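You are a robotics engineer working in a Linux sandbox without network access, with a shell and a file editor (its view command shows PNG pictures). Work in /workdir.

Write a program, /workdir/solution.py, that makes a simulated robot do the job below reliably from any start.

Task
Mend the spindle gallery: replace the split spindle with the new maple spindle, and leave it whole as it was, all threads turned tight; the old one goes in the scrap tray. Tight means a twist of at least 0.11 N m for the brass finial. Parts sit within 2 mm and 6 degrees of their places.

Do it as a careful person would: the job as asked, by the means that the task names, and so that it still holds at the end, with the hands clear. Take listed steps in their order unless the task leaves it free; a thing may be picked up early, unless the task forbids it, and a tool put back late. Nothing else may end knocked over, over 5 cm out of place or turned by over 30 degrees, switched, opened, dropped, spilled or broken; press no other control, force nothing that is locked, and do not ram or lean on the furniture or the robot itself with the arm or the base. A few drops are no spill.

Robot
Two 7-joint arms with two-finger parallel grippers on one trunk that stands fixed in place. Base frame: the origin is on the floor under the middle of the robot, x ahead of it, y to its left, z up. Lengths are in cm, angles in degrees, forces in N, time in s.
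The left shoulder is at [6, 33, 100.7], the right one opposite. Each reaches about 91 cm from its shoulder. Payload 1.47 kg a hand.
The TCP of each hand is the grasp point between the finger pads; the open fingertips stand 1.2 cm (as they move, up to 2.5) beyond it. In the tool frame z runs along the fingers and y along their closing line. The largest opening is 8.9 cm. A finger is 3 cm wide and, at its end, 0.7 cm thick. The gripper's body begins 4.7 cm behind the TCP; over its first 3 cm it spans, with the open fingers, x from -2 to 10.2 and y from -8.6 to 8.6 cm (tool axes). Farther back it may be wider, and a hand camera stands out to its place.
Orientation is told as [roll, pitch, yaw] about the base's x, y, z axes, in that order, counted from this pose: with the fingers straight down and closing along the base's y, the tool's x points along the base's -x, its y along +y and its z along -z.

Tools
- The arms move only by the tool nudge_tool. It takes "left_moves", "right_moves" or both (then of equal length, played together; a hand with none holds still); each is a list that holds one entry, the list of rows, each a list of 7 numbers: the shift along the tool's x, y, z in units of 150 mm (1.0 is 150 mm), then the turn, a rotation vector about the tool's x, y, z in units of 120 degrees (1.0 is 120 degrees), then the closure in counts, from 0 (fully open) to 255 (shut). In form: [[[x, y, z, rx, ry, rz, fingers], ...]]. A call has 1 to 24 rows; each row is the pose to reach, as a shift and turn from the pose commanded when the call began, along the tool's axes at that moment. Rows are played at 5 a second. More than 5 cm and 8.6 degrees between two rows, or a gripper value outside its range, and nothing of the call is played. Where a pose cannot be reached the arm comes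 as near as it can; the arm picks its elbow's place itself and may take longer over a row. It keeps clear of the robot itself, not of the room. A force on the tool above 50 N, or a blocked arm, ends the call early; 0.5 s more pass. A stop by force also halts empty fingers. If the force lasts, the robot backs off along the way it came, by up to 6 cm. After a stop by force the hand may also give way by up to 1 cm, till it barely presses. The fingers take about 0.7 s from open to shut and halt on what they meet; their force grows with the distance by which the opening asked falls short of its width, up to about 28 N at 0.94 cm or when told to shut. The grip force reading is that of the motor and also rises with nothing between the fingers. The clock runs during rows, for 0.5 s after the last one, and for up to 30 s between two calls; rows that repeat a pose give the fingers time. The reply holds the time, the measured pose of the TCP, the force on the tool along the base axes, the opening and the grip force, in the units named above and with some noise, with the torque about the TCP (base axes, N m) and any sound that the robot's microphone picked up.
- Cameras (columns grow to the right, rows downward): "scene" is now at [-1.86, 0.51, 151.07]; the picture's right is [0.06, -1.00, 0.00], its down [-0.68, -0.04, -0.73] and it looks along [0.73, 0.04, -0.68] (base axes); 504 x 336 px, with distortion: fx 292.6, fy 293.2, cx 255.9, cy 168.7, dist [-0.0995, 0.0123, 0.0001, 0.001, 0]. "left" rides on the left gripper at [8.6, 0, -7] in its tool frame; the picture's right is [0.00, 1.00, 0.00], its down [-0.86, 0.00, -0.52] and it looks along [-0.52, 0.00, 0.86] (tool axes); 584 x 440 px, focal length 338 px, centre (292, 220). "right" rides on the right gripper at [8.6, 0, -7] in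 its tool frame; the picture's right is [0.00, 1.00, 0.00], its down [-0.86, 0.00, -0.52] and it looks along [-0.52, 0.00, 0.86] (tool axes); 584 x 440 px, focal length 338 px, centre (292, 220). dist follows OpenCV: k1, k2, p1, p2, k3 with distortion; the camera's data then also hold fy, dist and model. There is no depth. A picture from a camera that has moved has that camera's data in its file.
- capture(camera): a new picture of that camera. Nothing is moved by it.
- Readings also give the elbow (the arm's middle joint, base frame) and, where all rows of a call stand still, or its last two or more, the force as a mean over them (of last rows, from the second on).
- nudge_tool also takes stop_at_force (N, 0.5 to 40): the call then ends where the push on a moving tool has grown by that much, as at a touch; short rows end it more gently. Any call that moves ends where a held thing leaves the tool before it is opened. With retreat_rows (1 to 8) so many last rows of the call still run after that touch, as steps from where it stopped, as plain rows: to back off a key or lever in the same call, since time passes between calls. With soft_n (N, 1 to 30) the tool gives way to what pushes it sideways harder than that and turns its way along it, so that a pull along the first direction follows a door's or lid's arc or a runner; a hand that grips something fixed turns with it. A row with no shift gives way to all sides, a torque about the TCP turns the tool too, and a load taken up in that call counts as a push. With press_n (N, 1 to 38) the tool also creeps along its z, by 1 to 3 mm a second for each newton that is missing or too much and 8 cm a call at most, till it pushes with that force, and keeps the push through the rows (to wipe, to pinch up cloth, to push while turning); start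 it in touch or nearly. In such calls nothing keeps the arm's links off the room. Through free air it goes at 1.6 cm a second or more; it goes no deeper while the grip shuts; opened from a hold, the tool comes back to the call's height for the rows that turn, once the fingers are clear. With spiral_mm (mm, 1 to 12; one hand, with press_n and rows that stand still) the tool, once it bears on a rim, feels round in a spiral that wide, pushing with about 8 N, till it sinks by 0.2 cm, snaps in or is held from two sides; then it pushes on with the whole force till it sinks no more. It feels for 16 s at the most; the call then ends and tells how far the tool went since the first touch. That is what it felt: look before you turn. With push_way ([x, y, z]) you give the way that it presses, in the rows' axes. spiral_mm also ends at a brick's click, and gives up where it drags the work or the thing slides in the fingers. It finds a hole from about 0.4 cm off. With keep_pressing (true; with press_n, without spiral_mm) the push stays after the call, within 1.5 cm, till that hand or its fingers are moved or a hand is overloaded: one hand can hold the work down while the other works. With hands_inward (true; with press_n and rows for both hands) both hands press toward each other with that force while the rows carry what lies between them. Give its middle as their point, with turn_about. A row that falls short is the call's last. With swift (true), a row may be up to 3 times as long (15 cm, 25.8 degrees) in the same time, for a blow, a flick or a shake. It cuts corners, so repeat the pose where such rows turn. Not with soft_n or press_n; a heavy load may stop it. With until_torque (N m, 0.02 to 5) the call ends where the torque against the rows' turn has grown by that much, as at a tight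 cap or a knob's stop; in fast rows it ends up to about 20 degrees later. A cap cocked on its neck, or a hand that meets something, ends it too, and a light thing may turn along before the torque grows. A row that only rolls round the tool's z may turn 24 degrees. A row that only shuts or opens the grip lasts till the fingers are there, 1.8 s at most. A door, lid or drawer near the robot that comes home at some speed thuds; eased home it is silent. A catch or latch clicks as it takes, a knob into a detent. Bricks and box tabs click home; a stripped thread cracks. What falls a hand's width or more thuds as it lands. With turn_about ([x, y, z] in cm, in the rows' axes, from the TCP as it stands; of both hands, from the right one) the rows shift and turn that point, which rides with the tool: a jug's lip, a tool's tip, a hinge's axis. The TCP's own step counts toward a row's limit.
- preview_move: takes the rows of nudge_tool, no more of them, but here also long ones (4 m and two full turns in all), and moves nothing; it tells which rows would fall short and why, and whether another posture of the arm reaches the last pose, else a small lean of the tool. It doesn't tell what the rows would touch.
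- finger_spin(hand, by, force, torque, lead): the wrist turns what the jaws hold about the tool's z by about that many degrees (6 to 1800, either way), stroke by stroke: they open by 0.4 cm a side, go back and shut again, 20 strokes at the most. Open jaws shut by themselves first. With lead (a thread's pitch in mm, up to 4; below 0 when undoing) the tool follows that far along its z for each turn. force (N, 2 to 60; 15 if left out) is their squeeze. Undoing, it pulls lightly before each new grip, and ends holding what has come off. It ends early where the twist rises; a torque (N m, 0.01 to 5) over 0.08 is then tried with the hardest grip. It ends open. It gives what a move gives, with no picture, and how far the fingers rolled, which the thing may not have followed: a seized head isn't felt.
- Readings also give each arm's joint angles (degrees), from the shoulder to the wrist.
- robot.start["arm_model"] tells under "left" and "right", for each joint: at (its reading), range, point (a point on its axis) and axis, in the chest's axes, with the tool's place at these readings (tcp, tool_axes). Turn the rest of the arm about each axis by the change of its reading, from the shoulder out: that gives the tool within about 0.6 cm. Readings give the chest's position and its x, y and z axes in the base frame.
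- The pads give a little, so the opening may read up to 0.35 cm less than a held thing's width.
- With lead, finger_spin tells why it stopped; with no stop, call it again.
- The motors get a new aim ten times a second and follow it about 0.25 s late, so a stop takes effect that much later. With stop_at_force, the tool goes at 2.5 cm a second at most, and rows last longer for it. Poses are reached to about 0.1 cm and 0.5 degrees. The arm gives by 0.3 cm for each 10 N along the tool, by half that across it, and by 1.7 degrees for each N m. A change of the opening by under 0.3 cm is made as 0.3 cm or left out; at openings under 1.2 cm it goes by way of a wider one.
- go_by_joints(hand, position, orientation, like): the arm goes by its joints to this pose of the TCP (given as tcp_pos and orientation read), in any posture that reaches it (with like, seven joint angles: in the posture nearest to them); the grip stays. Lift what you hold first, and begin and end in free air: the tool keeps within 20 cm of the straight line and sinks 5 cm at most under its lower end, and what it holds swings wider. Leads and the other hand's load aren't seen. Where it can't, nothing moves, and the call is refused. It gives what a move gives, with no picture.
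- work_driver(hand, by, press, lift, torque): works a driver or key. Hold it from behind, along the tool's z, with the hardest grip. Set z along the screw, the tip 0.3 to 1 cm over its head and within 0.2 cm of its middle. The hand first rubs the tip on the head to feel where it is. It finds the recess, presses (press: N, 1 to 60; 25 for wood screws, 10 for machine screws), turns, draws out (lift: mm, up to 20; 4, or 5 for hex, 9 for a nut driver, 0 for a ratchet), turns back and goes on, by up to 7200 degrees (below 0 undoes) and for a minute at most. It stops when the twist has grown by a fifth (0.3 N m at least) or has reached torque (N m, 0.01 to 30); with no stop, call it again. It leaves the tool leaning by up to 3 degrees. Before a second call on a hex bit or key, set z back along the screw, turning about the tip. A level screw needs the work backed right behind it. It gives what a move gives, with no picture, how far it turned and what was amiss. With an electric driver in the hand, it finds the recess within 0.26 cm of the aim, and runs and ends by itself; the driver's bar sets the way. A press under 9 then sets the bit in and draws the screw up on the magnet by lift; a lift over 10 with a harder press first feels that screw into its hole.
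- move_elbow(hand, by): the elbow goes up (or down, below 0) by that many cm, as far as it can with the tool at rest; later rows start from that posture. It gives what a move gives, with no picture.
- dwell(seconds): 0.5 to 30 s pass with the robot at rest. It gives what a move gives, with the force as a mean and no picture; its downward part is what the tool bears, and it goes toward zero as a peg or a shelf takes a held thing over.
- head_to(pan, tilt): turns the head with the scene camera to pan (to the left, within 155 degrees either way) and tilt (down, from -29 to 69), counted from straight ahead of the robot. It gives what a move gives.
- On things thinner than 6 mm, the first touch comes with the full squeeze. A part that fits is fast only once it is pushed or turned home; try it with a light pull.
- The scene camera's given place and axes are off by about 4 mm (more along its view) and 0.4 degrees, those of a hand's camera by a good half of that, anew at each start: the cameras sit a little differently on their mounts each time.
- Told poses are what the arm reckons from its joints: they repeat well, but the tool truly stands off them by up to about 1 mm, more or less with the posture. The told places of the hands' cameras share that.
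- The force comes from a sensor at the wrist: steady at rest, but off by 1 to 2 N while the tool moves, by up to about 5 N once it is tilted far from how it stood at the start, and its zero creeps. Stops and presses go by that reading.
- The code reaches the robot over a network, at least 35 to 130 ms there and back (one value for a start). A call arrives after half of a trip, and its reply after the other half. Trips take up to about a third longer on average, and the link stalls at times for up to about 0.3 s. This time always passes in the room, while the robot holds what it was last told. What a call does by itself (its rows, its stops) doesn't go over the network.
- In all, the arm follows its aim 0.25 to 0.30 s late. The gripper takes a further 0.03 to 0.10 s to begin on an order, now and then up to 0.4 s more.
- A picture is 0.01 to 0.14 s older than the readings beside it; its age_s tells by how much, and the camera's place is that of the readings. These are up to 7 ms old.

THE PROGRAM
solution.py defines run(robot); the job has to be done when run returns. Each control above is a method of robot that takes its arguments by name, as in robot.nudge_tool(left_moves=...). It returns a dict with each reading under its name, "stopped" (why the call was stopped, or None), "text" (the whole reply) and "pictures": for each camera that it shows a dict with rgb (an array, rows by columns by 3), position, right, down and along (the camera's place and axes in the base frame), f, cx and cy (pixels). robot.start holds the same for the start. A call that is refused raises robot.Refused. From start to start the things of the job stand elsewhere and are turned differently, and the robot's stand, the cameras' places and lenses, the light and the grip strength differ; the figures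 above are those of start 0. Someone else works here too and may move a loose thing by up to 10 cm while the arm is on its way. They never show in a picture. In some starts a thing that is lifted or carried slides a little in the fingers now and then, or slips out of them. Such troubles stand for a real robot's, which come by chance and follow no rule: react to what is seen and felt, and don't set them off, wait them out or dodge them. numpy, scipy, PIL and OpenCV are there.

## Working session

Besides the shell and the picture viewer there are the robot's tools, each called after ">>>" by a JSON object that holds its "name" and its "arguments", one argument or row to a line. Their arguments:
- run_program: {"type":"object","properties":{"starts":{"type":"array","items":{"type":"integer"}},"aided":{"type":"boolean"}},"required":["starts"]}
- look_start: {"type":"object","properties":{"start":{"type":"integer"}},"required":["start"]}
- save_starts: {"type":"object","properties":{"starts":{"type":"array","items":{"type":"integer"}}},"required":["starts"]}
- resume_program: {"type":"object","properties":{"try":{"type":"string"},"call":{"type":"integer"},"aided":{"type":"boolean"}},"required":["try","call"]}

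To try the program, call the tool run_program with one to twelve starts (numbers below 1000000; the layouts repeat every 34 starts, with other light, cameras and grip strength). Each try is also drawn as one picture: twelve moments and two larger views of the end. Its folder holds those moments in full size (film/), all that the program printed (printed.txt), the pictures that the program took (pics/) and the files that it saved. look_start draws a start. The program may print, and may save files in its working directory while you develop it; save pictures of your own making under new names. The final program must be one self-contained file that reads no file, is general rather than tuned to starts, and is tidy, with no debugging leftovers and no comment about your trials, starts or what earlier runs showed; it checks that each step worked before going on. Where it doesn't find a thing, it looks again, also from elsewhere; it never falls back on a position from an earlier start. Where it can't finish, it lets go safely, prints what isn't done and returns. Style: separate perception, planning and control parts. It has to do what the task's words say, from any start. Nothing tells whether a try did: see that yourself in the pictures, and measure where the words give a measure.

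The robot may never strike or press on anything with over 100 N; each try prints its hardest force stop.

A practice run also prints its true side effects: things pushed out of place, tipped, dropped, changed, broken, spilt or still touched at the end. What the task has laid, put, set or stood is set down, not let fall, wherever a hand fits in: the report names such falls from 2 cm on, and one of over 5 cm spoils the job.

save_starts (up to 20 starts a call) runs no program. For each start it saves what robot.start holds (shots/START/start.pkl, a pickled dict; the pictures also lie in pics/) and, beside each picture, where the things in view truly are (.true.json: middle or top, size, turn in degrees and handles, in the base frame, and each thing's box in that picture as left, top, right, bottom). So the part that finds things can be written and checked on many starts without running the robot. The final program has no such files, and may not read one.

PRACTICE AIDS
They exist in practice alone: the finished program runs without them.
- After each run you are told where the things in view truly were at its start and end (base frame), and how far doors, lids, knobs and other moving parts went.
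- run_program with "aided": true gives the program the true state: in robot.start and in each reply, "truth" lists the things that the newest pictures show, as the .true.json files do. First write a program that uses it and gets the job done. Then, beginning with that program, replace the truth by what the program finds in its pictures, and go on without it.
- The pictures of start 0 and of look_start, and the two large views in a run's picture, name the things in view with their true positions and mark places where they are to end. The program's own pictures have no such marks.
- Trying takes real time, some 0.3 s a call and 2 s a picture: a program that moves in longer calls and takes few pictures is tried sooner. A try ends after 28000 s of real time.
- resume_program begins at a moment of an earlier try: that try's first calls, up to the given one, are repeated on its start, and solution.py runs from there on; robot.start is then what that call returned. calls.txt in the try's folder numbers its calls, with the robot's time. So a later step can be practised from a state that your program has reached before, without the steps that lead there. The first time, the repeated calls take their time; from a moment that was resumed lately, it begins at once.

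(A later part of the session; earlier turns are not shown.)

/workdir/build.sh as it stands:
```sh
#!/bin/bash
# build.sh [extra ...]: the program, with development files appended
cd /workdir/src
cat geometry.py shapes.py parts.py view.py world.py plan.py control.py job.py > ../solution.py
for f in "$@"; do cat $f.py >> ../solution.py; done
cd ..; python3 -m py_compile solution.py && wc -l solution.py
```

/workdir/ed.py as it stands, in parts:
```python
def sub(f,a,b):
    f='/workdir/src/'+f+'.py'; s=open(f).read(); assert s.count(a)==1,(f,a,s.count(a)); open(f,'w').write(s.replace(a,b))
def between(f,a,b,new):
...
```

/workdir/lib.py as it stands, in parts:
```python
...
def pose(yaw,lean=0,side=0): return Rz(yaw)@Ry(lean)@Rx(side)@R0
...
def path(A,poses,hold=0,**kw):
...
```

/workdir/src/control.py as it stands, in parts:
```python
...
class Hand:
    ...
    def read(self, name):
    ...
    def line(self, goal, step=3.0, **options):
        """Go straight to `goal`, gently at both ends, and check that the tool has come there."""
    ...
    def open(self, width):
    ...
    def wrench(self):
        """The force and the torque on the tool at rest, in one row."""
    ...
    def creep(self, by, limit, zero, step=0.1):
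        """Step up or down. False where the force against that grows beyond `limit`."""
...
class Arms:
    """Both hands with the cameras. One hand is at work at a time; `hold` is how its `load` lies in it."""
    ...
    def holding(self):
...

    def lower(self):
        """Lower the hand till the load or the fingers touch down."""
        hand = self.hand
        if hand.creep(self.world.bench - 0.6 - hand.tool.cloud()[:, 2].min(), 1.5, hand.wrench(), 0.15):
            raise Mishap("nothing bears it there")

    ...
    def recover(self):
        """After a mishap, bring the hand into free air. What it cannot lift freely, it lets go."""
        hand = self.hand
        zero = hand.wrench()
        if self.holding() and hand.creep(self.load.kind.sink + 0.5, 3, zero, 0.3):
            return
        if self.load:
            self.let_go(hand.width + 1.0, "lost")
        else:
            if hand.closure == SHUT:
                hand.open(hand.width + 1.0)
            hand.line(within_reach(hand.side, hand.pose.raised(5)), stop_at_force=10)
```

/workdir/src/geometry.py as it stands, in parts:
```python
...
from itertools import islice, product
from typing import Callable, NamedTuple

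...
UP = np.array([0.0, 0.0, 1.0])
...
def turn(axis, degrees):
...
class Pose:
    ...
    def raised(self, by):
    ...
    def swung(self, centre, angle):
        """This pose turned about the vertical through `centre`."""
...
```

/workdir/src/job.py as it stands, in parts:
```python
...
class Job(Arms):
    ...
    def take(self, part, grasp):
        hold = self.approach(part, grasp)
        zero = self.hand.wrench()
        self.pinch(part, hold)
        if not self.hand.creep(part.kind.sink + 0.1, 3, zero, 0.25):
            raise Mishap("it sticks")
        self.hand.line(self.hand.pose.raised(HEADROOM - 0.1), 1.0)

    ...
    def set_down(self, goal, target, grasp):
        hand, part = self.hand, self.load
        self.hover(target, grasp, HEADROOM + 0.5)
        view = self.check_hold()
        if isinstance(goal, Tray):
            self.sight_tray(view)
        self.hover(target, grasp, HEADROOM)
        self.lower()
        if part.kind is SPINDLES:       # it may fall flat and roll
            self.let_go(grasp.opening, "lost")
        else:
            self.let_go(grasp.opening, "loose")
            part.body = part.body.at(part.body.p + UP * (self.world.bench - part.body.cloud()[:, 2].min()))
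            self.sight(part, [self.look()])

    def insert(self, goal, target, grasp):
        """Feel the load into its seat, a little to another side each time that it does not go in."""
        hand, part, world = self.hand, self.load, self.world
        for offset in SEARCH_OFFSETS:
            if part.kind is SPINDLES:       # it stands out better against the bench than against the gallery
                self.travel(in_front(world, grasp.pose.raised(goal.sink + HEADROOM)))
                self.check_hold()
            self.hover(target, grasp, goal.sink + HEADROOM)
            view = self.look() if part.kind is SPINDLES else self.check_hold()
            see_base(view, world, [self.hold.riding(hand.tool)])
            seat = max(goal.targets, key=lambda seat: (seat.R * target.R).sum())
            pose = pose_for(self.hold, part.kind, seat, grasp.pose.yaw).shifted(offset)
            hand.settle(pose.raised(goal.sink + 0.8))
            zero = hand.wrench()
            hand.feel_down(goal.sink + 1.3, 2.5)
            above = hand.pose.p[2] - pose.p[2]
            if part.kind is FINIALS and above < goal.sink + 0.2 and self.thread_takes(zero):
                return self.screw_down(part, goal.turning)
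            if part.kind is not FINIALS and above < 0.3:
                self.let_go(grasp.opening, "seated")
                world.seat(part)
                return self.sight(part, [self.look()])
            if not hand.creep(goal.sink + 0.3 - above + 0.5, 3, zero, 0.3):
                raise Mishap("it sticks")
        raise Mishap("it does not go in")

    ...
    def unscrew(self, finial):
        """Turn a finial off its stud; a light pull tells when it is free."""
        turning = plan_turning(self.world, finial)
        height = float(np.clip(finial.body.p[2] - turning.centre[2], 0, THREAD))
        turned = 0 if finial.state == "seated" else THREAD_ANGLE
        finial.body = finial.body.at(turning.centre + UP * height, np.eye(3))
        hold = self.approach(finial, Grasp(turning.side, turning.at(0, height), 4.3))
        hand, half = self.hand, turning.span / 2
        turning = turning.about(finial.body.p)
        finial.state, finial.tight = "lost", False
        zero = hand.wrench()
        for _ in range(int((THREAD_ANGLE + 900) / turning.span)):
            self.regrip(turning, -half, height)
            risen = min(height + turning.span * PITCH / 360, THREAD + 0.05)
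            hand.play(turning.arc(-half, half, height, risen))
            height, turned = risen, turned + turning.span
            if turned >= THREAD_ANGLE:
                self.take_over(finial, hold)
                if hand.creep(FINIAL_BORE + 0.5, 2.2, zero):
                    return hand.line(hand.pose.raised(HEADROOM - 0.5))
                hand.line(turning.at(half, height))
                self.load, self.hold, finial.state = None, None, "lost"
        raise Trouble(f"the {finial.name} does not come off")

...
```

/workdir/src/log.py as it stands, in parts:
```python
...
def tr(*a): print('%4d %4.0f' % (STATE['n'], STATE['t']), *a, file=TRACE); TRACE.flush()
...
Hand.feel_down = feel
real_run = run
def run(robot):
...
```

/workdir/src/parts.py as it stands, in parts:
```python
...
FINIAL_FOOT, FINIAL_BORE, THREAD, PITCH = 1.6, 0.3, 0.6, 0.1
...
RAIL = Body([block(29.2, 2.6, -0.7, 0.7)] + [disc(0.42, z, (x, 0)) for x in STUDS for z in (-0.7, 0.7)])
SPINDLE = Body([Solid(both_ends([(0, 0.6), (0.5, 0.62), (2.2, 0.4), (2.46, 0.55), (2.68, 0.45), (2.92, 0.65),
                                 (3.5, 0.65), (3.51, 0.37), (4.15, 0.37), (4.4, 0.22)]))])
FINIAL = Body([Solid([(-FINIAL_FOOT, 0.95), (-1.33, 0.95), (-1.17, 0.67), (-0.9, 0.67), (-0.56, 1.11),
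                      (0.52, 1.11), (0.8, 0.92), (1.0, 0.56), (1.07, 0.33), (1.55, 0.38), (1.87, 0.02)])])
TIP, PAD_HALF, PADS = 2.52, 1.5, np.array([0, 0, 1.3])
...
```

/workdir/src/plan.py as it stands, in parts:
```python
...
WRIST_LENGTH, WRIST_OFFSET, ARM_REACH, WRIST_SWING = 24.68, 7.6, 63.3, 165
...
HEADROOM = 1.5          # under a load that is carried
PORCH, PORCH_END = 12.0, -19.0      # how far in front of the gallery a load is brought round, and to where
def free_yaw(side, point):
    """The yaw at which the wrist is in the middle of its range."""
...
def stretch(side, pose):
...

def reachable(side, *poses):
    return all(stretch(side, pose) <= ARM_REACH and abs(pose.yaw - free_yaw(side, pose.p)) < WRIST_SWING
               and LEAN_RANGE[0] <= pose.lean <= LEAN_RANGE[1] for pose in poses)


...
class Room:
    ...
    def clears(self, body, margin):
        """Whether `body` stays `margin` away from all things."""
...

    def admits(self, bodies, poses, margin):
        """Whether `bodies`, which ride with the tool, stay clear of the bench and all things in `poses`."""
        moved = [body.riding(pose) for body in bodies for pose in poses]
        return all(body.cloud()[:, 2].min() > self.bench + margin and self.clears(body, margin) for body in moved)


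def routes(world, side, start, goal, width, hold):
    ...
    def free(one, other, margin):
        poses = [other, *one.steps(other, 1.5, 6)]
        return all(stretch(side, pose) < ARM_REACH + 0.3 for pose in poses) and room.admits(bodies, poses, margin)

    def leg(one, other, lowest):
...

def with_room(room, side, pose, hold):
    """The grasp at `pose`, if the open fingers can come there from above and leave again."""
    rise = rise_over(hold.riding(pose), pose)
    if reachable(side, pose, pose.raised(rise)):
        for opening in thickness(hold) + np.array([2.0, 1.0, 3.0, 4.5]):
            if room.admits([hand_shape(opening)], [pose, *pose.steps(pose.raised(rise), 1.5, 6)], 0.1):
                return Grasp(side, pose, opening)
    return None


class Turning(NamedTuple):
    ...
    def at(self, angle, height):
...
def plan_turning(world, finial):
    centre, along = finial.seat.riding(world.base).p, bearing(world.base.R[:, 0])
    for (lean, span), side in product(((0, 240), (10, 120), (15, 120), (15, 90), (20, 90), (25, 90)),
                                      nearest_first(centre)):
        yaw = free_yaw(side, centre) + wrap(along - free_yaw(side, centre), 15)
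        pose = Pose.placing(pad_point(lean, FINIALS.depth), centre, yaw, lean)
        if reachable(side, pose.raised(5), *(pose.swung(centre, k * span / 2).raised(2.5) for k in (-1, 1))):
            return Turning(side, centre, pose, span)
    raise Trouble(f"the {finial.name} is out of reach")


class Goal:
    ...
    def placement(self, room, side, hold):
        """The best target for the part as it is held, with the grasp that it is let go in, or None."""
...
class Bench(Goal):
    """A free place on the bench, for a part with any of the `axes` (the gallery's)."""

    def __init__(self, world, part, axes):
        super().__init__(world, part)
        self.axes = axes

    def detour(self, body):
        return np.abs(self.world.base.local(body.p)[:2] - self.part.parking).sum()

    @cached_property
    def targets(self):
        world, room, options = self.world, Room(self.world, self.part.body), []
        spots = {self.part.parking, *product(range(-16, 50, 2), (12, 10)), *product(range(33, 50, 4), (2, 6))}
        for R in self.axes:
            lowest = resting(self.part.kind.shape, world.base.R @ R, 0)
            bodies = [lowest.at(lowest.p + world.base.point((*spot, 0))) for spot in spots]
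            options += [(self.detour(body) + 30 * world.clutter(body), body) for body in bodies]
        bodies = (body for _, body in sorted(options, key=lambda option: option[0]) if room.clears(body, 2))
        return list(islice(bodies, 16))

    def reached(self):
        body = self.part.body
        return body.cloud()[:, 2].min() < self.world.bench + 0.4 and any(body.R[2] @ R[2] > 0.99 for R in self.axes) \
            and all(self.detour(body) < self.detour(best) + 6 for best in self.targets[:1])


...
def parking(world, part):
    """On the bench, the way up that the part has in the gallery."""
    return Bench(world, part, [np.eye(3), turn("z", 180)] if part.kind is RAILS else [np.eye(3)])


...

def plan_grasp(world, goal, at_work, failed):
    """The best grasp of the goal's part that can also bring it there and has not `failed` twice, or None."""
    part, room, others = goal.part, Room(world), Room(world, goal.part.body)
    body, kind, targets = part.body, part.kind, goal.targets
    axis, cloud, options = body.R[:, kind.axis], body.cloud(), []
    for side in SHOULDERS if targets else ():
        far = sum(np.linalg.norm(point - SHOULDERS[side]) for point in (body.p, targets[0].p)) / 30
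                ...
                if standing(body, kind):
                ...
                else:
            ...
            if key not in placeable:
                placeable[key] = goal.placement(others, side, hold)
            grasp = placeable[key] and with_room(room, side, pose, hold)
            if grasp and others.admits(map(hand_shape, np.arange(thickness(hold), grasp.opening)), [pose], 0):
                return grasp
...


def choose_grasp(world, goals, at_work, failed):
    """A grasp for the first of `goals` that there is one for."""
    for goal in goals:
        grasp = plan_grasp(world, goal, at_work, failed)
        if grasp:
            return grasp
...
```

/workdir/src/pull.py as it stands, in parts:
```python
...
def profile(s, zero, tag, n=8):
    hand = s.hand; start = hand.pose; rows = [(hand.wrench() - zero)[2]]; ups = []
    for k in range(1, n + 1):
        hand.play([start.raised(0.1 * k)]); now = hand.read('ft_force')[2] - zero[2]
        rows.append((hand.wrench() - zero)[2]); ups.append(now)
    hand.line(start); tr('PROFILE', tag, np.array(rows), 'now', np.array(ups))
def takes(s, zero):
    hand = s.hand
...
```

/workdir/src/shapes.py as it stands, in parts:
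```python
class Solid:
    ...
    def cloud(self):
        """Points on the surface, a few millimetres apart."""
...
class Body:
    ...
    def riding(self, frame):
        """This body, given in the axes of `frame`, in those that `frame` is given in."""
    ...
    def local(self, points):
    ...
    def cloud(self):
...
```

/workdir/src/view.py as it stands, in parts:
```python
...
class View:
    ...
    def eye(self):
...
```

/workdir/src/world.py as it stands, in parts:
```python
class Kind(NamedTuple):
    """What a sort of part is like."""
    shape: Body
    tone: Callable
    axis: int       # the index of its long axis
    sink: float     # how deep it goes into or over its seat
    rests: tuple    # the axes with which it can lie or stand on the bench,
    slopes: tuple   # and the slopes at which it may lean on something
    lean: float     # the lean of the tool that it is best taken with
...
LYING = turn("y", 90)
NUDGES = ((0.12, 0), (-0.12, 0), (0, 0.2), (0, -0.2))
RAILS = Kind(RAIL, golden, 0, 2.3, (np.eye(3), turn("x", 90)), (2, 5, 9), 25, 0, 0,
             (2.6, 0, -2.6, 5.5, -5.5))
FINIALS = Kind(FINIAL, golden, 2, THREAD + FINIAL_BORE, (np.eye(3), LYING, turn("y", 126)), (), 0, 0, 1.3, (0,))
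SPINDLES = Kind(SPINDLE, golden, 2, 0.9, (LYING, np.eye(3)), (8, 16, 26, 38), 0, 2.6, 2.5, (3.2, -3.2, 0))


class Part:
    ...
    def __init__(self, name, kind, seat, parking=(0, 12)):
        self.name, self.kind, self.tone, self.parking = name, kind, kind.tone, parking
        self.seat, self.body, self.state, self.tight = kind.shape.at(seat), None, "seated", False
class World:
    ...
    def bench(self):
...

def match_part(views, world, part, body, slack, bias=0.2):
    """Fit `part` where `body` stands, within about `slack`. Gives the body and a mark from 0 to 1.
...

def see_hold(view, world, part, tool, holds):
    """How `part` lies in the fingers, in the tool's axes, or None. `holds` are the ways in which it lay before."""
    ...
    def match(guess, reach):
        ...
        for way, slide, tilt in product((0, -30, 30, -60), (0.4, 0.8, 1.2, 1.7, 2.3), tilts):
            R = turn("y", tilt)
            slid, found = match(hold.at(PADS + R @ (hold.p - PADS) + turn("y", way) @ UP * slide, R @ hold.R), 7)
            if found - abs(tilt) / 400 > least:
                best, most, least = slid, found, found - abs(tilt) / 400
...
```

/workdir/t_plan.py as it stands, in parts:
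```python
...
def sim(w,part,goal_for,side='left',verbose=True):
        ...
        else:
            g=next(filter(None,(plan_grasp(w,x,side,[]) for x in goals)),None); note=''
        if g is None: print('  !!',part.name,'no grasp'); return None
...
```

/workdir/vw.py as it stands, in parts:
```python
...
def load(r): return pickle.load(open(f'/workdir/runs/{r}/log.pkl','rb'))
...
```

```bash
cd /workdir && cat ed.py && cp -r src src_037 && cat > /tmp/e.py <<'E'
import sys; sys.path.insert(0,'/workdir')
from ed import *
W,P,C,J=('src/%s.py'%n for n in('world','plan','control','job'))
# world
sub(W,'''    sink: float     # how deep it goes into or over its seat
''','''    sink: float     # how deep it goes into or over its seat
    pulls: tuple    # the stretches by which it comes off there, each with the force that it may take
''')
sub(W,'''RAILS = Kind(RAIL, golden, 0, 2.3, (np.eye(3), turn("x", 90)), (2, 5, 9), 25, 0, 0,
             (2.6, 0, -2.6, 5.5, -5.5))
FINIALS = Kind(FINIAL, golden, 2, THREAD + FINIAL_BORE, (np.eye(3), LYING, turn("y", 126)), (), 0, 0, 1.3, (0,))
SPINDLES = Kind(SPINDLE, golden, 2, 0.9, (LYING, np.eye(3)), (8, 16, 26, 38), 0, 2.6, 2.5, (3.2, -3.2, 0))
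''','''RAILS = Kind(RAIL, axis=0, sink=2.3, pulls=((1.2, 3), (1.2, 3)), rests=(np.eye(3), turn("x", 90)), slopes=(2, 5, 9),
             lean=25, neck=0, depth=0, spots=(2.6, 0, -2.6, 5.5, -5.5))
FINIALS = Kind(FINIAL, axis=2, sink=THREAD + FINIAL_BORE, pulls=((FINIAL_BORE, 3), (0.7, 1.6)),
               rests=(np.eye(3), LYING, turn("y", 126)), slopes=(), lean=0, neck=0, depth=1.3, spots=(0,))
SPINDLES = Kind(SPINDLE, axis=2, sink=0.9, pulls=((1.0, 3),), rests=(LYING, np.eye(3)), slopes=(8, 16, 26, 38),
                lean=0, neck=2.6, depth=2.5, spots=(3.2, -3.2, 0))
''')
sub(W,'''    tone: Callable
''','')
sub(W,'name, kind, kind.tone, parking','name, kind, golden, parking')
sub('src/geometry.py','from typing import Callable, NamedTuple','from typing import NamedTuple')
sub(W,'def match_part(views, world, part, body, slack, bias=0.2):','def match_part(views, world, part, body, slack, bias=1.0):')
sub(W,'''def see_hold(view''','''def tilted(hold, angle, slide=0.0):
    """`hold`, turned between the pads by `angle` and shifted by `slide`."""
    R = turn("y", angle)
    return hold.at(PADS + R @ (hold.p - PADS) + slide, R @ hold.R)


def see_hold(view''')
sub(W,'''            R = turn("y", tilt)
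            slid, found = match(hold.at(PADS + R @ (hold.p - PADS) + turn("y", way) @ UP * slide, R @ hold.R), 7)
''','''            slid, found = match(tilted(hold, tilt, turn("y", way) @ UP * slide), 7)
''')
# plan
sub(P,'''def reachable(side, *poses):
    return all(stretch(side, pose) <= ARM_REACH and abs(pose.yaw - free_yaw(side, pose.p)) < WRIST_SWING
''','''def reachable(side, *poses, spare=0.0):
    return all(stretch(side, pose) <= ARM_REACH - spare and abs(pose.yaw - free_yaw(side, pose.p)) < WRIST_SWING
''')
sub(P,'''    def admits(self, bodies, poses, margin):
        """Whether `bodies`, which ride with the tool, stay clear of the bench and all things in `poses`."""
        moved = [body.riding(pose) for body in bodies for pose in poses]
        return all(body.cloud()[:, 2].min() > self.bench + margin and self.clears(body, margin) for body in moved)
''','''    def admits(self, bodies, poses, margin, height):
        """Whether `bodies`, which ride with the tool, keep `margin` from all things and `height` over the bench."""
        moved = [body.riding(pose) for body in bodies for pose in poses]
        return all(body.cloud()[:, 2].min() > self.bench + height and self.clears(body, margin) for body in moved)
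''')
sub(P,'''        return all(stretch(side, pose) < ARM_REACH + 0.3 for pose in poses) and room.admits(bodies, poses, margin)
''','''        return all(stretch(side, pose) < ARM_REACH + 0.3 for pose in poses) \\
            and room.admits(bodies, poses, margin, margin)
''')
sub(P,'def with_room(room, side, pose, hold):','def with_room(room, side, pose, hold, margin=0.1):')
sub(P,'pose.raised(rise), 1.5, 6)], 0.1):','pose.raised(rise), 1.5, 6)], margin, 0.1):')
sub(P,'''        if reachable(side, pose.raised(5), *(pose.swung(centre, k * span / 2).raised(2.5) for k in (-1, 1))):''',
'''        if reachable(side, *(pose.swung(centre, k * span / 2).raised(4.5) for k in (-1, 0, 1)), spare=1.7):''')
sub(P,'''    """A free place on the bench, for a part with any of the `axes` (the gallery's)."""

    def __init__(self, world, part, axes):
        super().__init__(world, part)
        self.axes = axes

    def detour(self, body):
        return np.abs(self.world.base.local(body.p)[:2] - self.part.parking).sum()
''','''    """A free place on the bench `near` a spot, for a part with any of the `axes` (both in the gallery's)."""

    def __init__(self, world, part, axes, near=(0, PORCH)):
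        super().__init__(world, part)
        self.axes, self.near = axes, near

    def detour(self, body):
        return np.abs(self.world.base.local(body.p)[:2] - self.near).sum()
''')
sub(P,'spots = {self.part.parking, *product','spots = {self.near, *product')
sub(P,'if part.kind is RAILS else [np.eye(3)])','if part.kind is RAILS else [np.eye(3)], part.parking)')
sub(P,'''def plan_grasp(world, goal, at_work, failed):
    """The best grasp of the goal's part that can also bring it there and has not `failed` twice, or None."""
''','''def plan_grasp(world, goal, at_work, failed, margin):
    """The best grasp of the goal's part that has not `failed` twice, or None.

    It keeps `margin` from other things, and can bring the part there even if that sits a little askew in it.
    """
''')
sub(P,'''                placeable[key] = goal.placement(others, side, hold)
            grasp = placeable[key] and with_room(room, side, pose, hold)
''','''                placeable[key] = all(goal.placement(others, side, tilted(hold, angle)) for angle in (-3, 3))
            grasp = placeable[key] and with_room(room, side, pose, hold, margin)
''')
sub(P,'grasp.opening)), [pose], 0):','grasp.opening)), [pose], 0, 0):')
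sub(P,'''    for goal in goals:
        grasp = plan_grasp(world, goal, at_work, failed)
''','''    for margin, goal in product((0.1,) if goals[0].part.state == "seated" else (0.4, 0.1), goals):
        grasp = plan_grasp(world, goal, at_work, failed, margin)
''')
# control
sub(C,'''    def lower(self):''','''    def draw_off(self, zero):
        """Pull the load lightly up from where it sits. Where it holds fast, set it back and give False."""
        hand, start = self.hand, self.hand.pose
        if all(hand.creep(by, limit, zero, by / 4) for by, limit in self.load.kind.pulls):
            return True
        hand.line(start)
        return False

    def lower(self):''')
sub(C,'''        zero = hand.wrench()
        if self.holding() and hand.creep(self.load.kind.sink + 0.5, 3, zero, 0.3):
''','''        zero = hand.wrench()
        if self.holding() and self.draw_off(zero):
''')
# job
sub(J,'if not self.hand.creep(part.kind.sink + 0.1, 3, zero, 0.25):','if not self.draw_off(zero):')
sub(J,'''            part.body = part.body.at(part.body.p + UP * (self.world.bench - part.body.cloud()[:, 2].min()))
''','''            part.body = target.at(np.r_[part.body.p[:2], target.p[2]])
''')
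sub(J,'''            if not hand.creep(goal.sink + 0.3 - above + 0.5, 3, zero, 0.3):
''','''            if not self.draw_off(zero):
''')
sub(J,'''                if hand.creep(FINIAL_BORE + 0.5, 2.2, zero):
                    return hand.line(hand.pose.raised(HEADROOM - 0.5))
                hand.line(turning.at(half, height))
''','''                if self.draw_off(zero):
                    return hand.line(hand.pose.raised(HEADROOM - 0.7))
''')
sub(J,'''        start = hand.pose
        if hand.creep(0.6, 2.2, zero):
            return False
        hand.line(start)
        return True
''','''        return not self.draw_off(zero)
''')
L='src/log.py'
sub(L,"real_run = run","""_draw = Arms.draw_off
def draw_off(s, zero):
    h = s.hand; rows, p = [], h.play
    def play(*a, **k):
        r = p(*a, **k); rows.append(h.read('ft_force')[2] - zero[2]); return r
    h.play = play
    try: r = _draw(s, zero)
    finally: del h.play
    tr('  draw', s.load.name, sys._getframe(1).f_code.co_name, r, np.array(rows).round(1)); return r
Arms.draw_off = draw_off
real_run = run""")
sub('t_plan.py',"g=next(filter(None,(plan_grasp(w,x,side,[]) for x in goals)),None); note=''","""note=''
            try: g=choose_grasp(w,goals,side,[])
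            except Trouble: g=None""")
E
python3 /tmp/e.py && ./build.sh log && time python3 t_plan.py 2>&1 | cut -c1-170 > /tmp/new.txt; cp src/plan.py /tmp/plan_new.py; cat /tmp/new.txt | head -100
```

```text
def sub(f,a,b):
    f='/workdir/src/'+f+'.py'; s=open(f).read(); assert s.count(a)==1,(f,a,s.count(a)); open(f,'w').write(s.replace(a,b))
def between(f,a,b,new):
    f='/workdir/src/'+f+'.py'; s=open(f).read(); i=s.index(a); j=s.index(b,i+1) if b else len(s); open(f,'w').write(s[:i]+new+s[j:])Traceback (most recent call last):
  File "/tmp/e.py", line 5, in <module>
    sub(W,'''    sink: float     # how deep it goes into or over its seat
    ~~~^^^^^^^^^^^^^^^^^^^^^^^^^^^^^^^^^^^^^^^^^^^^^^^^^^^^^^^^^^^^^^^^^^
    ''','''    sink: float     # how deep it goes into or over its seat
    ^^^^^^^^^^^^^^^^^^^^^^^^^^^^^^^^^^^^^^^^^^^^^^^^^^^^^^^^^^^^^^^^^^^
        pulls: tuple    # the stretches by which it comes off there, each with the force that it may take
        ^^^^^^^^^^^^^^^^^^^^^^^^^^^^^^^^^^^^^^^^^^^^^^^^^^^^^^^^^^^^^^^^^^^^^^^^^^^^^^^^^^^^^^^^^^^^^^^^^
    ''')
    ^^^^
  File "/workdir/ed.py", line 2, in sub
    f='/workdir/src/'+f+'.py'; s=open(f).read(); assert s.count(a)==1,(f,a,s.count(a)); open(f,'w').write(s.replace(a,b))
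                                 ~~~~^^^
FileNotFoundError: [Errno 2] No such file or directory: '/workdir/src/src/world.py.py'
cat: /tmp/new.txt: No such file or directory
```

```bash
cd /workdir && cat > ed.py <<'E'
def path(f): return '/workdir/'+f if f.endswith('.py') else '/workdir/src/'+f+'.py'
def sub(f,a,b):
    f=path(f); s=open(f).read(); assert s.count(a)==1,(f,a,s.count(a)); open(f,'w').write(s.replace(a,b))
def between(f,a,b,new):
    f=path(f); s=open(f).read(); i=s.index(a); j=s.index(b,i+1) if b else len(s); open(f,'w').write(s[:i]+new+s[j:])
E
python3 /tmp/e.py && ./build.sh log && time python3 t_plan.py 2>&1 | cut -c1-150 > /tmp/new.txt; cat /tmp/new.txt | sed 's/  */ /g' | head -100
```

```text
1881 solution.py
(70, 11)
 right finial right span 90 [-13.1 0.5 14.2] y210 l20 o4.3 -> 0 [-16.4 12. 3.2] y90 l20 o4.2 route (7, np.float64(96.6)) 0.2s
 left finial left span 240 [12.8 0. 13.8] y165 l0 o4.3 -> 0 [33. 2. 2.8] y270 l0 o4.2 route (7, np.float64(96.2)) 0.1s
 rail left [-2.5 -0. 12.7] y90 l25 o4.6 -> 0 [43.5 12. 3.1] y90 l25 o4.6 route (7, np.float64(96.5)) 0.1s
 split spindle left [4.2 0. 8.7] y270 l0 o3.3 -> 0 [-24.5 4.8 3.9] y180 l62 o3.3 route (7, np.float64(91.1)) 0.2s
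 new spindle left [23.5 3. 7.7] y270 l0 o3.3 -> 0 [4.2 0. 8.7] y270 l0 o3.3 route (7, np.float64(90.1)) 0.1s
 rail left [43.5 12. 3.1] y90 l25 o4.6 -> 0 [-2.5 -0. 12.7] y90 l25 o4.6 route (7, np.float64(86.9)) 0.1s
 left finial left [33. 2. 2.8] y270 l0 o4.2 -> 0 [12.8 0. 13.8] y285 l0 o4.2 route (7, np.float64(85.2)) 0.1s
 right finial right [-16.4 12. 3.2] y90 l20 o4.2 -> 0 [-13.4 0.1 14.2] y255 l20 o4.2 route (7, np.float64(85.6)) 0.1s
(65, -4)
 right finial right span 240 [-12.8 -0. 13.8] y195 l0 o4.3 -> 0 [-17. 12. 2.8] y90 l0 o4.2 route (7, np.float64(96.2)) 0.1s
 left finial left span 240 [12.8 0. 13.8] y165 l0 o4.3 -> 0 [33. 2. 2.8] y270 l0 o4.2 route (7, np.float64(96.2)) 0.1s
 rail left [-2.5 -0. 12.7] y90 l25 o4.6 -> 0 [43.5 12. 3.1] y90 l25 o4.6 route (7, np.float64(96.5)) 0.1s
 split spindle right [4.2 0. 8.7] y90 l0 o3.3 -> 0 [-24.5 4.8 3.9] y180 l62 o3.3 route (7, np.float64(91.1)) 0.2s
 new spindle left [23.5 3. 7.7] y270 l0 o3.3 -> 0 [4.2 0. 8.7] y270 l0 o3.3 route (7, np.float64(90.1)) 0.1s
 rail left [43.5 12. 3.1] y90 l25 o4.6 -> 0 [-2.5 -0. 12.7] y90 l25 o4.6 route (7, np.float64(86.9)) 0.1s
 left finial left [33. 2. 2.8] y270 l0 o4.2 -> 0 [12.8 0. 13.8] y285 l0 o4.2 route (7, np.float64(85.2)) 0.1s
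 right finial right [-17. 12. 2.8] y90 l0 o4.2 -> 0 [-12.8 -0. 13.8] y315 l0 o4.2 route (7, np.float64(85.2)) 0.2s
(55, 11)
 right finial right span 240 [-12.8 -0. 13.8] y210 l0 o4.3 -> 0 [-17. 12. 2.8] y90 l0 o4.2 route (7, np.float64(96.2)) 0.1s
 left finial left span 240 [12.8 0. 13.8] y165 l0 o4.3 -> 0 [33. 2. 2.8] y270 l0 o4.2 route (7, np.float64(96.2)) 0.1s
 rail left [-2.5 -0. 12.7] y90 l25 o4.6 -> 0 [43.5 12. 3.1] y90 l25 o4.6 route (7, np.float64(96.5)) 0.1s
 split spindle left [4.2 0. 8.7] y270 l0 o3.3 -> 0 [-24.5 4.8 3.9] y180 l62 o3.3 route (7, np.float64(91.1)) 0.2s
 new spindle left [23.5 3. 7.7] y270 l0 o3.3 -> 0 [4.2 0. 8.7] y270 l0 o3.3 route (7, np.float64(90.1)) 0.1s
 rail left [43.5 12. 3.1] y90 l25 o4.6 -> 0 [-2.5 -0. 12.7] y90 l25 o4.6 route (7, np.float64(86.9)) 0.1s
 left finial left [33. 2. 2.8] y270 l0 o4.2 -> 0 [12.8 0. 13.8] y285 l0 o4.2 route (7, np.float64(85.2)) 0.1s
 right finial right [-17. 12. 2.8] y90 l0 o4.2 -> 0 [-12.8 -0. 13.8] y330 l0 o4.2 route (7, np.float64(85.2)) 0.1s
(65, 1)
 right finial right span 240 [-12.8 -0. 13.8] y195 l0 o4.3 -> 0 [-17. 12. 2.8] y90 l0 o4.2 route (7, np.float64(96.2)) 0.1s
 left finial left span 240 [12.8 0. 13.8] y165 l0 o4.3 -> 0 [33. 2. 2.8] y270 l0 o4.2 route (7, np.float64(96.2)) 0.1s
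 rail left [-2.5 -0. 12.7] y90 l25 o4.6 -> 0 [43.5 12. 3.1] y90 l25 o4.6 route (7, np.float64(96.5)) 0.1s
 split spindle left [4.2 0. 8.7] y270 l0 o3.3 -> 0 [-24.5 4.8 3.9] y180 l62 o3.3 route (7, np.float64(91.1)) 0.2s
 new spindle left [23.5 3. 7.7] y270 l0 o3.3 -> 0 [4.2 0. 8.7] y270 l0 o3.3 route (7, np.float64(90.1)) 0.1s
 rail left [43.5 12. 3.1] y90 l25 o4.6 -> 0 [-2.5 -0. 12.7] y90 l25 o4.6 route (7, np.float64(86.9)) 0.1s
 left finial left [33. 2. 2.8] y270 l0 o4.2 -> 0 [12.8 0. 13.8] y285 l0 o4.2 route (7, np.float64(85.2)) 0.1s
 right finial right [-17. 12. 2.8] y90 l0 o4.2 -> 0 [-12.8 -0. 13.8] y315 l0 o4.2 route (7, np.float64(85.2)) 0.2s
(65, 11)
 right finial right span 120 [-12.9 0.2 14. ] y210 l10 o4.3 -> 0 [-16.7 12. 3. ] y90 l10 o4.2 route (7, np.float64(96.4)) 0.1s
 left finial left span 240 [12.8 0. 13.8] y165 l0 o4.3 -> 0 [33. 2. 2.8] y270 l0 o4.2 route (7, np.float64(96.2)) 0.1s
 rail left [-2.5 -0. 12.7] y90 l25 o4.6 -> 0 [43.5 12. 3.1] y90 l25 o4.6 route (7, np.float64(96.5)) 0.1s
 split spindle left [4.2 0. 8.7] y270 l0 o3.3 -> 0 [-24.5 4.8 3.9] y180 l62 o3.3 route (7, np.float64(91.1)) 0.2s
 new spindle left [23.5 3. 7.7] y270 l0 o3.3 -> 0 [4.2 0. 8.7] y270 l0 o3.3 route (7, np.float64(90.1)) 0.1s
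 rail left [43.5 12. 3.1] y90 l25 o4.6 -> 0 [-2.5 -0. 12.7] y90 l25 o4.6 route (7, np.float64(86.9)) 0.1s
 left finial left [33. 2. 2.8] y270 l0 o4.2 -> 0 [12.8 0. 13.8] y285 l0 o4.2 route (7, np.float64(85.2)) 0.1s
 right finial right [-16.7 12. 3. ] y90 l10 o4.2 -> 0 [-13.1 -0. 14. ] y270 l10 o4.2 route (7, np.float64(85.4)) 0.1s
(70, 16)
 right finial left span 90 [-12.5 0.5 14.2] y150 l20 o4.3 -> 0 [-17.6 12. 3.2] y270 l20 o4.2 route (7, np.float64(96.6)) 0.1s
 left finial left span 240 [12.8 0. 13.8] y180 l0 o4.3 -> 0 [33. 2. 2.8] y270 l0 o4.2 route (7, np.float64(96.2)) 0.1s
 rail left [-2.5 -0. 12.7] y90 l25 o4.6 -> 0 [43.5 12. 3.1] y90 l25 o4.6 route (7, np.float64(96.5)) 0.1s
 split spindle left [4.2 0. 8.7] y270 l0 o3.3 -> 0 [-24.5 4.8 3.9] y180 l62 o3.3 route (7, np.float64(91.1)) 0.2s
 new spindle left [23.5 3. 7.7] y270 l0 o3.3 -> 0 [4.2 0. 8.7] y270 l0 o3.3 route (7, np.float64(90.1)) 0.1s
 rail left [43.5 12. 3.1] y90 l25 o4.6 -> 0 [-2.5 -0. 12.7] y90 l25 o4.6 route (7, np.float64(86.9)) 0.1s
 left finial left [33. 2. 2.8] y270 l0 o4.2 -> 0 [12.8 0. 13.8] y300 l0 o4.2 route (7, np.float64(85.2)) 0.1s
 right finial left [-17.4 12. 3.1] y270 l15 o4.2 -> 0 [-12.9 0.4 14.1] y195 l15 o4.2 route (7, np.float64(85.5)) 0.1s
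(60, 6)
 right finial right span 240 [-12.8 -0. 13.8] y210 l0 o4.3 -> 0 [-17. 12. 2.8] y90 l0 o4.2 route (7, np.float64(96.2)) 0.1s
 left finial left span 240 [12.8 0. 13.8] y165 l0 o4.3 -> 0 [33. 2. 2.8] y270 l0 o4.2 route (7, np.float64(96.2)) 0.1s
 rail left [-2.5 -0. 12.7] y90 l25 o4.6 -> 0 [43.5 12. 3.1] y90 l25 o4.6 route (7, np.float64(96.5)) 0.1s
 split spindle left [4.2 0. 8.7] y270 l0 o3.3 -> 0 [-24.5 4.8 3.9] y180 l62 o3.3 route (7, np.float64(91.1)) 0.2s
 new spindle left [23.5 3. 7.7] y270 l0 o3.3 -> 0 [4.2 0. 8.7] y270 l0 o3.3 route (7, np.float64(90.1)) 0.1s
 rail left [43.5 12. 3.1] y90 l25 o4.6 -> 0 [-2.5 -0. 12.7] y90 l25 o4.6 route (7, np.float64(86.9)) 0.1s
 left finial left [33. 2. 2.8] y270 l0 o4.2 -> 0 [12.8 0. 13.8] y285 l0 o4.2 route (7, np.float64(85.2)) 0.1s
 right finial right [-17. 12. 2.8] y90 l0 o4.2 -> 0 [-12.8 -0. 13.8] y330 l0 o4.2 route (7, np.float64(85.2)) 0.2s
(60, 1)
 right finial right span 240 [-12.8 -0. 13.8] y195 l0 o4.3 -> 0 [-17. 12. 2.8] y90 l0 o4.2 route (7, np.float64(96.2)) 0.1s
 left finial left span 240 [12.8 0. 13.8] y165 l0 o4.3 -> 0 [33. 2. 2.8] y270 l0 o4.2 route (7, np.float64(96.2)) 0.1s
 rail left [-2.5 -0. 12.7] y90 l25 o4.6 -> 0 [43.5 12. 3.1] y90 l25 o4.6 route (7, np.float64(96.5)) 0.1s
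 split spindle right [4.2 0. 8.7] y90 l0 o3.3 -> 0 [-24.5 4.8 3.9] y180 l62 o3.3 route (7, np.float64(91.1)) 0.2s
 new spindle left [23.5 3. 7.7] y270 l0 o3.3 -> 0 [4.2 0. 8.7] y270 l0 o3.3 route (7, np.float64(90.1)) 0.1s
 rail left [43.5 12. 3.1] y90 l25 o4.6 -> 0 [-2.5 -0. 12.7] y90 l25 o4.6 route (7, np.float64(86.9)) 0.1s
 left finial left [33. 2. 2.8] y270 l0 o4.2 -> 0 [12.8 0. 13.8] y285 l0 o4.2 route (7, np.float64(85.2)) 0.1s
 right finial right [-17. 12. 2.8] y90 l0 o4.2 -> 0 [-12.8 -0. 13.8] y315 l0 o4.2 route (7, np.float64(85.2)) 0.2s
(65, 6)
 right finial right span 240 [-12.8 -0. 13.8] y210 l0 o4.3 -> 0 [-17. 12. 2.8] y90 l0 o4.2 route (7, np.float64(96.2)) 0.1s
 left finial left span 240 [12.8 0. 13.8] y165 l0 o4.3 -> 0 [33. 2. 2.8] y270 l0 o4.2 route (7, np.float64(96.2)) 0.1s
 rail left [-2.5 -0. 12.7] y90 l25 o4.6 -> 0 [43.5 12. 3.1] y90 l25 o4.6 route (7, np.float64(96.5)) 0.1s
 split spindle left [4.2 0. 8.7] y270 l0 o3.3 -> 0 [-24.5 4.8 3.9] y180 l62 o3.3 route (7, np.float64(91.1)) 0.2s
 new spindle left [23.5 3. 7.7] y270 l0 o3.3 -> 0 [4.2 0. 8.7] y270 l0 o3.3 route (7, np.float64(90.1)) 0.1s
 rail left [43.5 12. 3.1] y90 l25 o4.6 -> 0 [-2.5 -0. 12.7] y90 l25 o4.6 route (7, np.float64(86.9)) 0.1s
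 left finial left [33. 2. 2.8] y270 l0 o4.2 -> 0 [12.8 0. 13.8] y285 l0 o4.2 route (7, np.float64(85.2)) 0.1s
 right finial right [-17. 12. 2.8] y90 l0 o4.2 -> 0 [-12.8 -0. 13.8] y330 l0 o4.2 route (7, np.float64(85.2)) 0.1s
real	0m7.616s
user	0m7.780s
sys	0m0.032s
```

```bash
cd /workdir && nproc; export OMP_NUM_THREADS=1; (timeout 560 python3 t_drop.py f 120 1 > /tmp/f.txt 2>&1 &  timeout 560 python3 t_drop.py r 50 1 > /tmp/r.txt 2>&1 & timeout 560 python3 t_drop.py s 80 1 > /tmp/s.txt 2>&1 & timeout 560 python3 t_drop.py o 50 1 > /tmp/o.txt 2>&1; wait); for k in f r s o; do cut -c1-130 /tmp/$k.txt | tail -22; done
```

```text
2
(60, 1) right finial [18.1  4.3] yaw 104 tilt 90 None 3s
  !! right finial no grasp
(55, 11) right finial [17.8  4.7] yaw 77 tilt 90 None 1s
  !! left finial no grasp
(65, 6) left finial [10.2  6.5] yaw 172 tilt 90 None 3s
  !! right finial no grasp
(70, 11) right finial [-10.7   6.7] yaw 185 tilt 90 None 3s
  !! right finial no grasp
(65, 11) right finial [18.3  6.1] yaw 174 tilt 126 None 2s
  !! right finial no grasp
(65, -4) right finial [27.3  3.8] yaw 277 tilt 126 None 2s
  !! left finial no grasp
(70, 11) left finial [-18.9   7.4] yaw 91 tilt 0 None 5s
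  !! right finial no grasp
(60, 1) right finial [10.2  7.4] yaw 217 tilt 90 None 4s
  !! right finial no grasp
(65, 11) right finial [26.3  7.6] yaw 301 tilt 126 None 1s
  !! left finial no grasp
(70, 16) left finial [22.4  7.4] yaw 53 tilt 126 None 1s
  !! right finial no grasp
(65, 11) right finial [-19.    9.2] yaw 160 tilt 0 None 9s
f bad 13 of 120
  !! rail no grasp
(60, 6) rail [5.  7.9] yaw 181 tilt 0 None 12s
  !! rail no grasp
(70, 11) rail [6.5 7.7] yaw 179 tilt 0 None 9s
  !! rail no grasp
(60, 1) rail [7.8 8. ] yaw 181 tilt 0 None 13s
  !! rail no grasp
(65, 11) rail [5.6 7.8] yaw 182 tilt 0 None 11s
r bad 4 of 50
s bad 0 of 80
(65, -4) split spindle [16.4  5.7] yaw 347 tilt 90 left 52s
o bad 0 of 50
```

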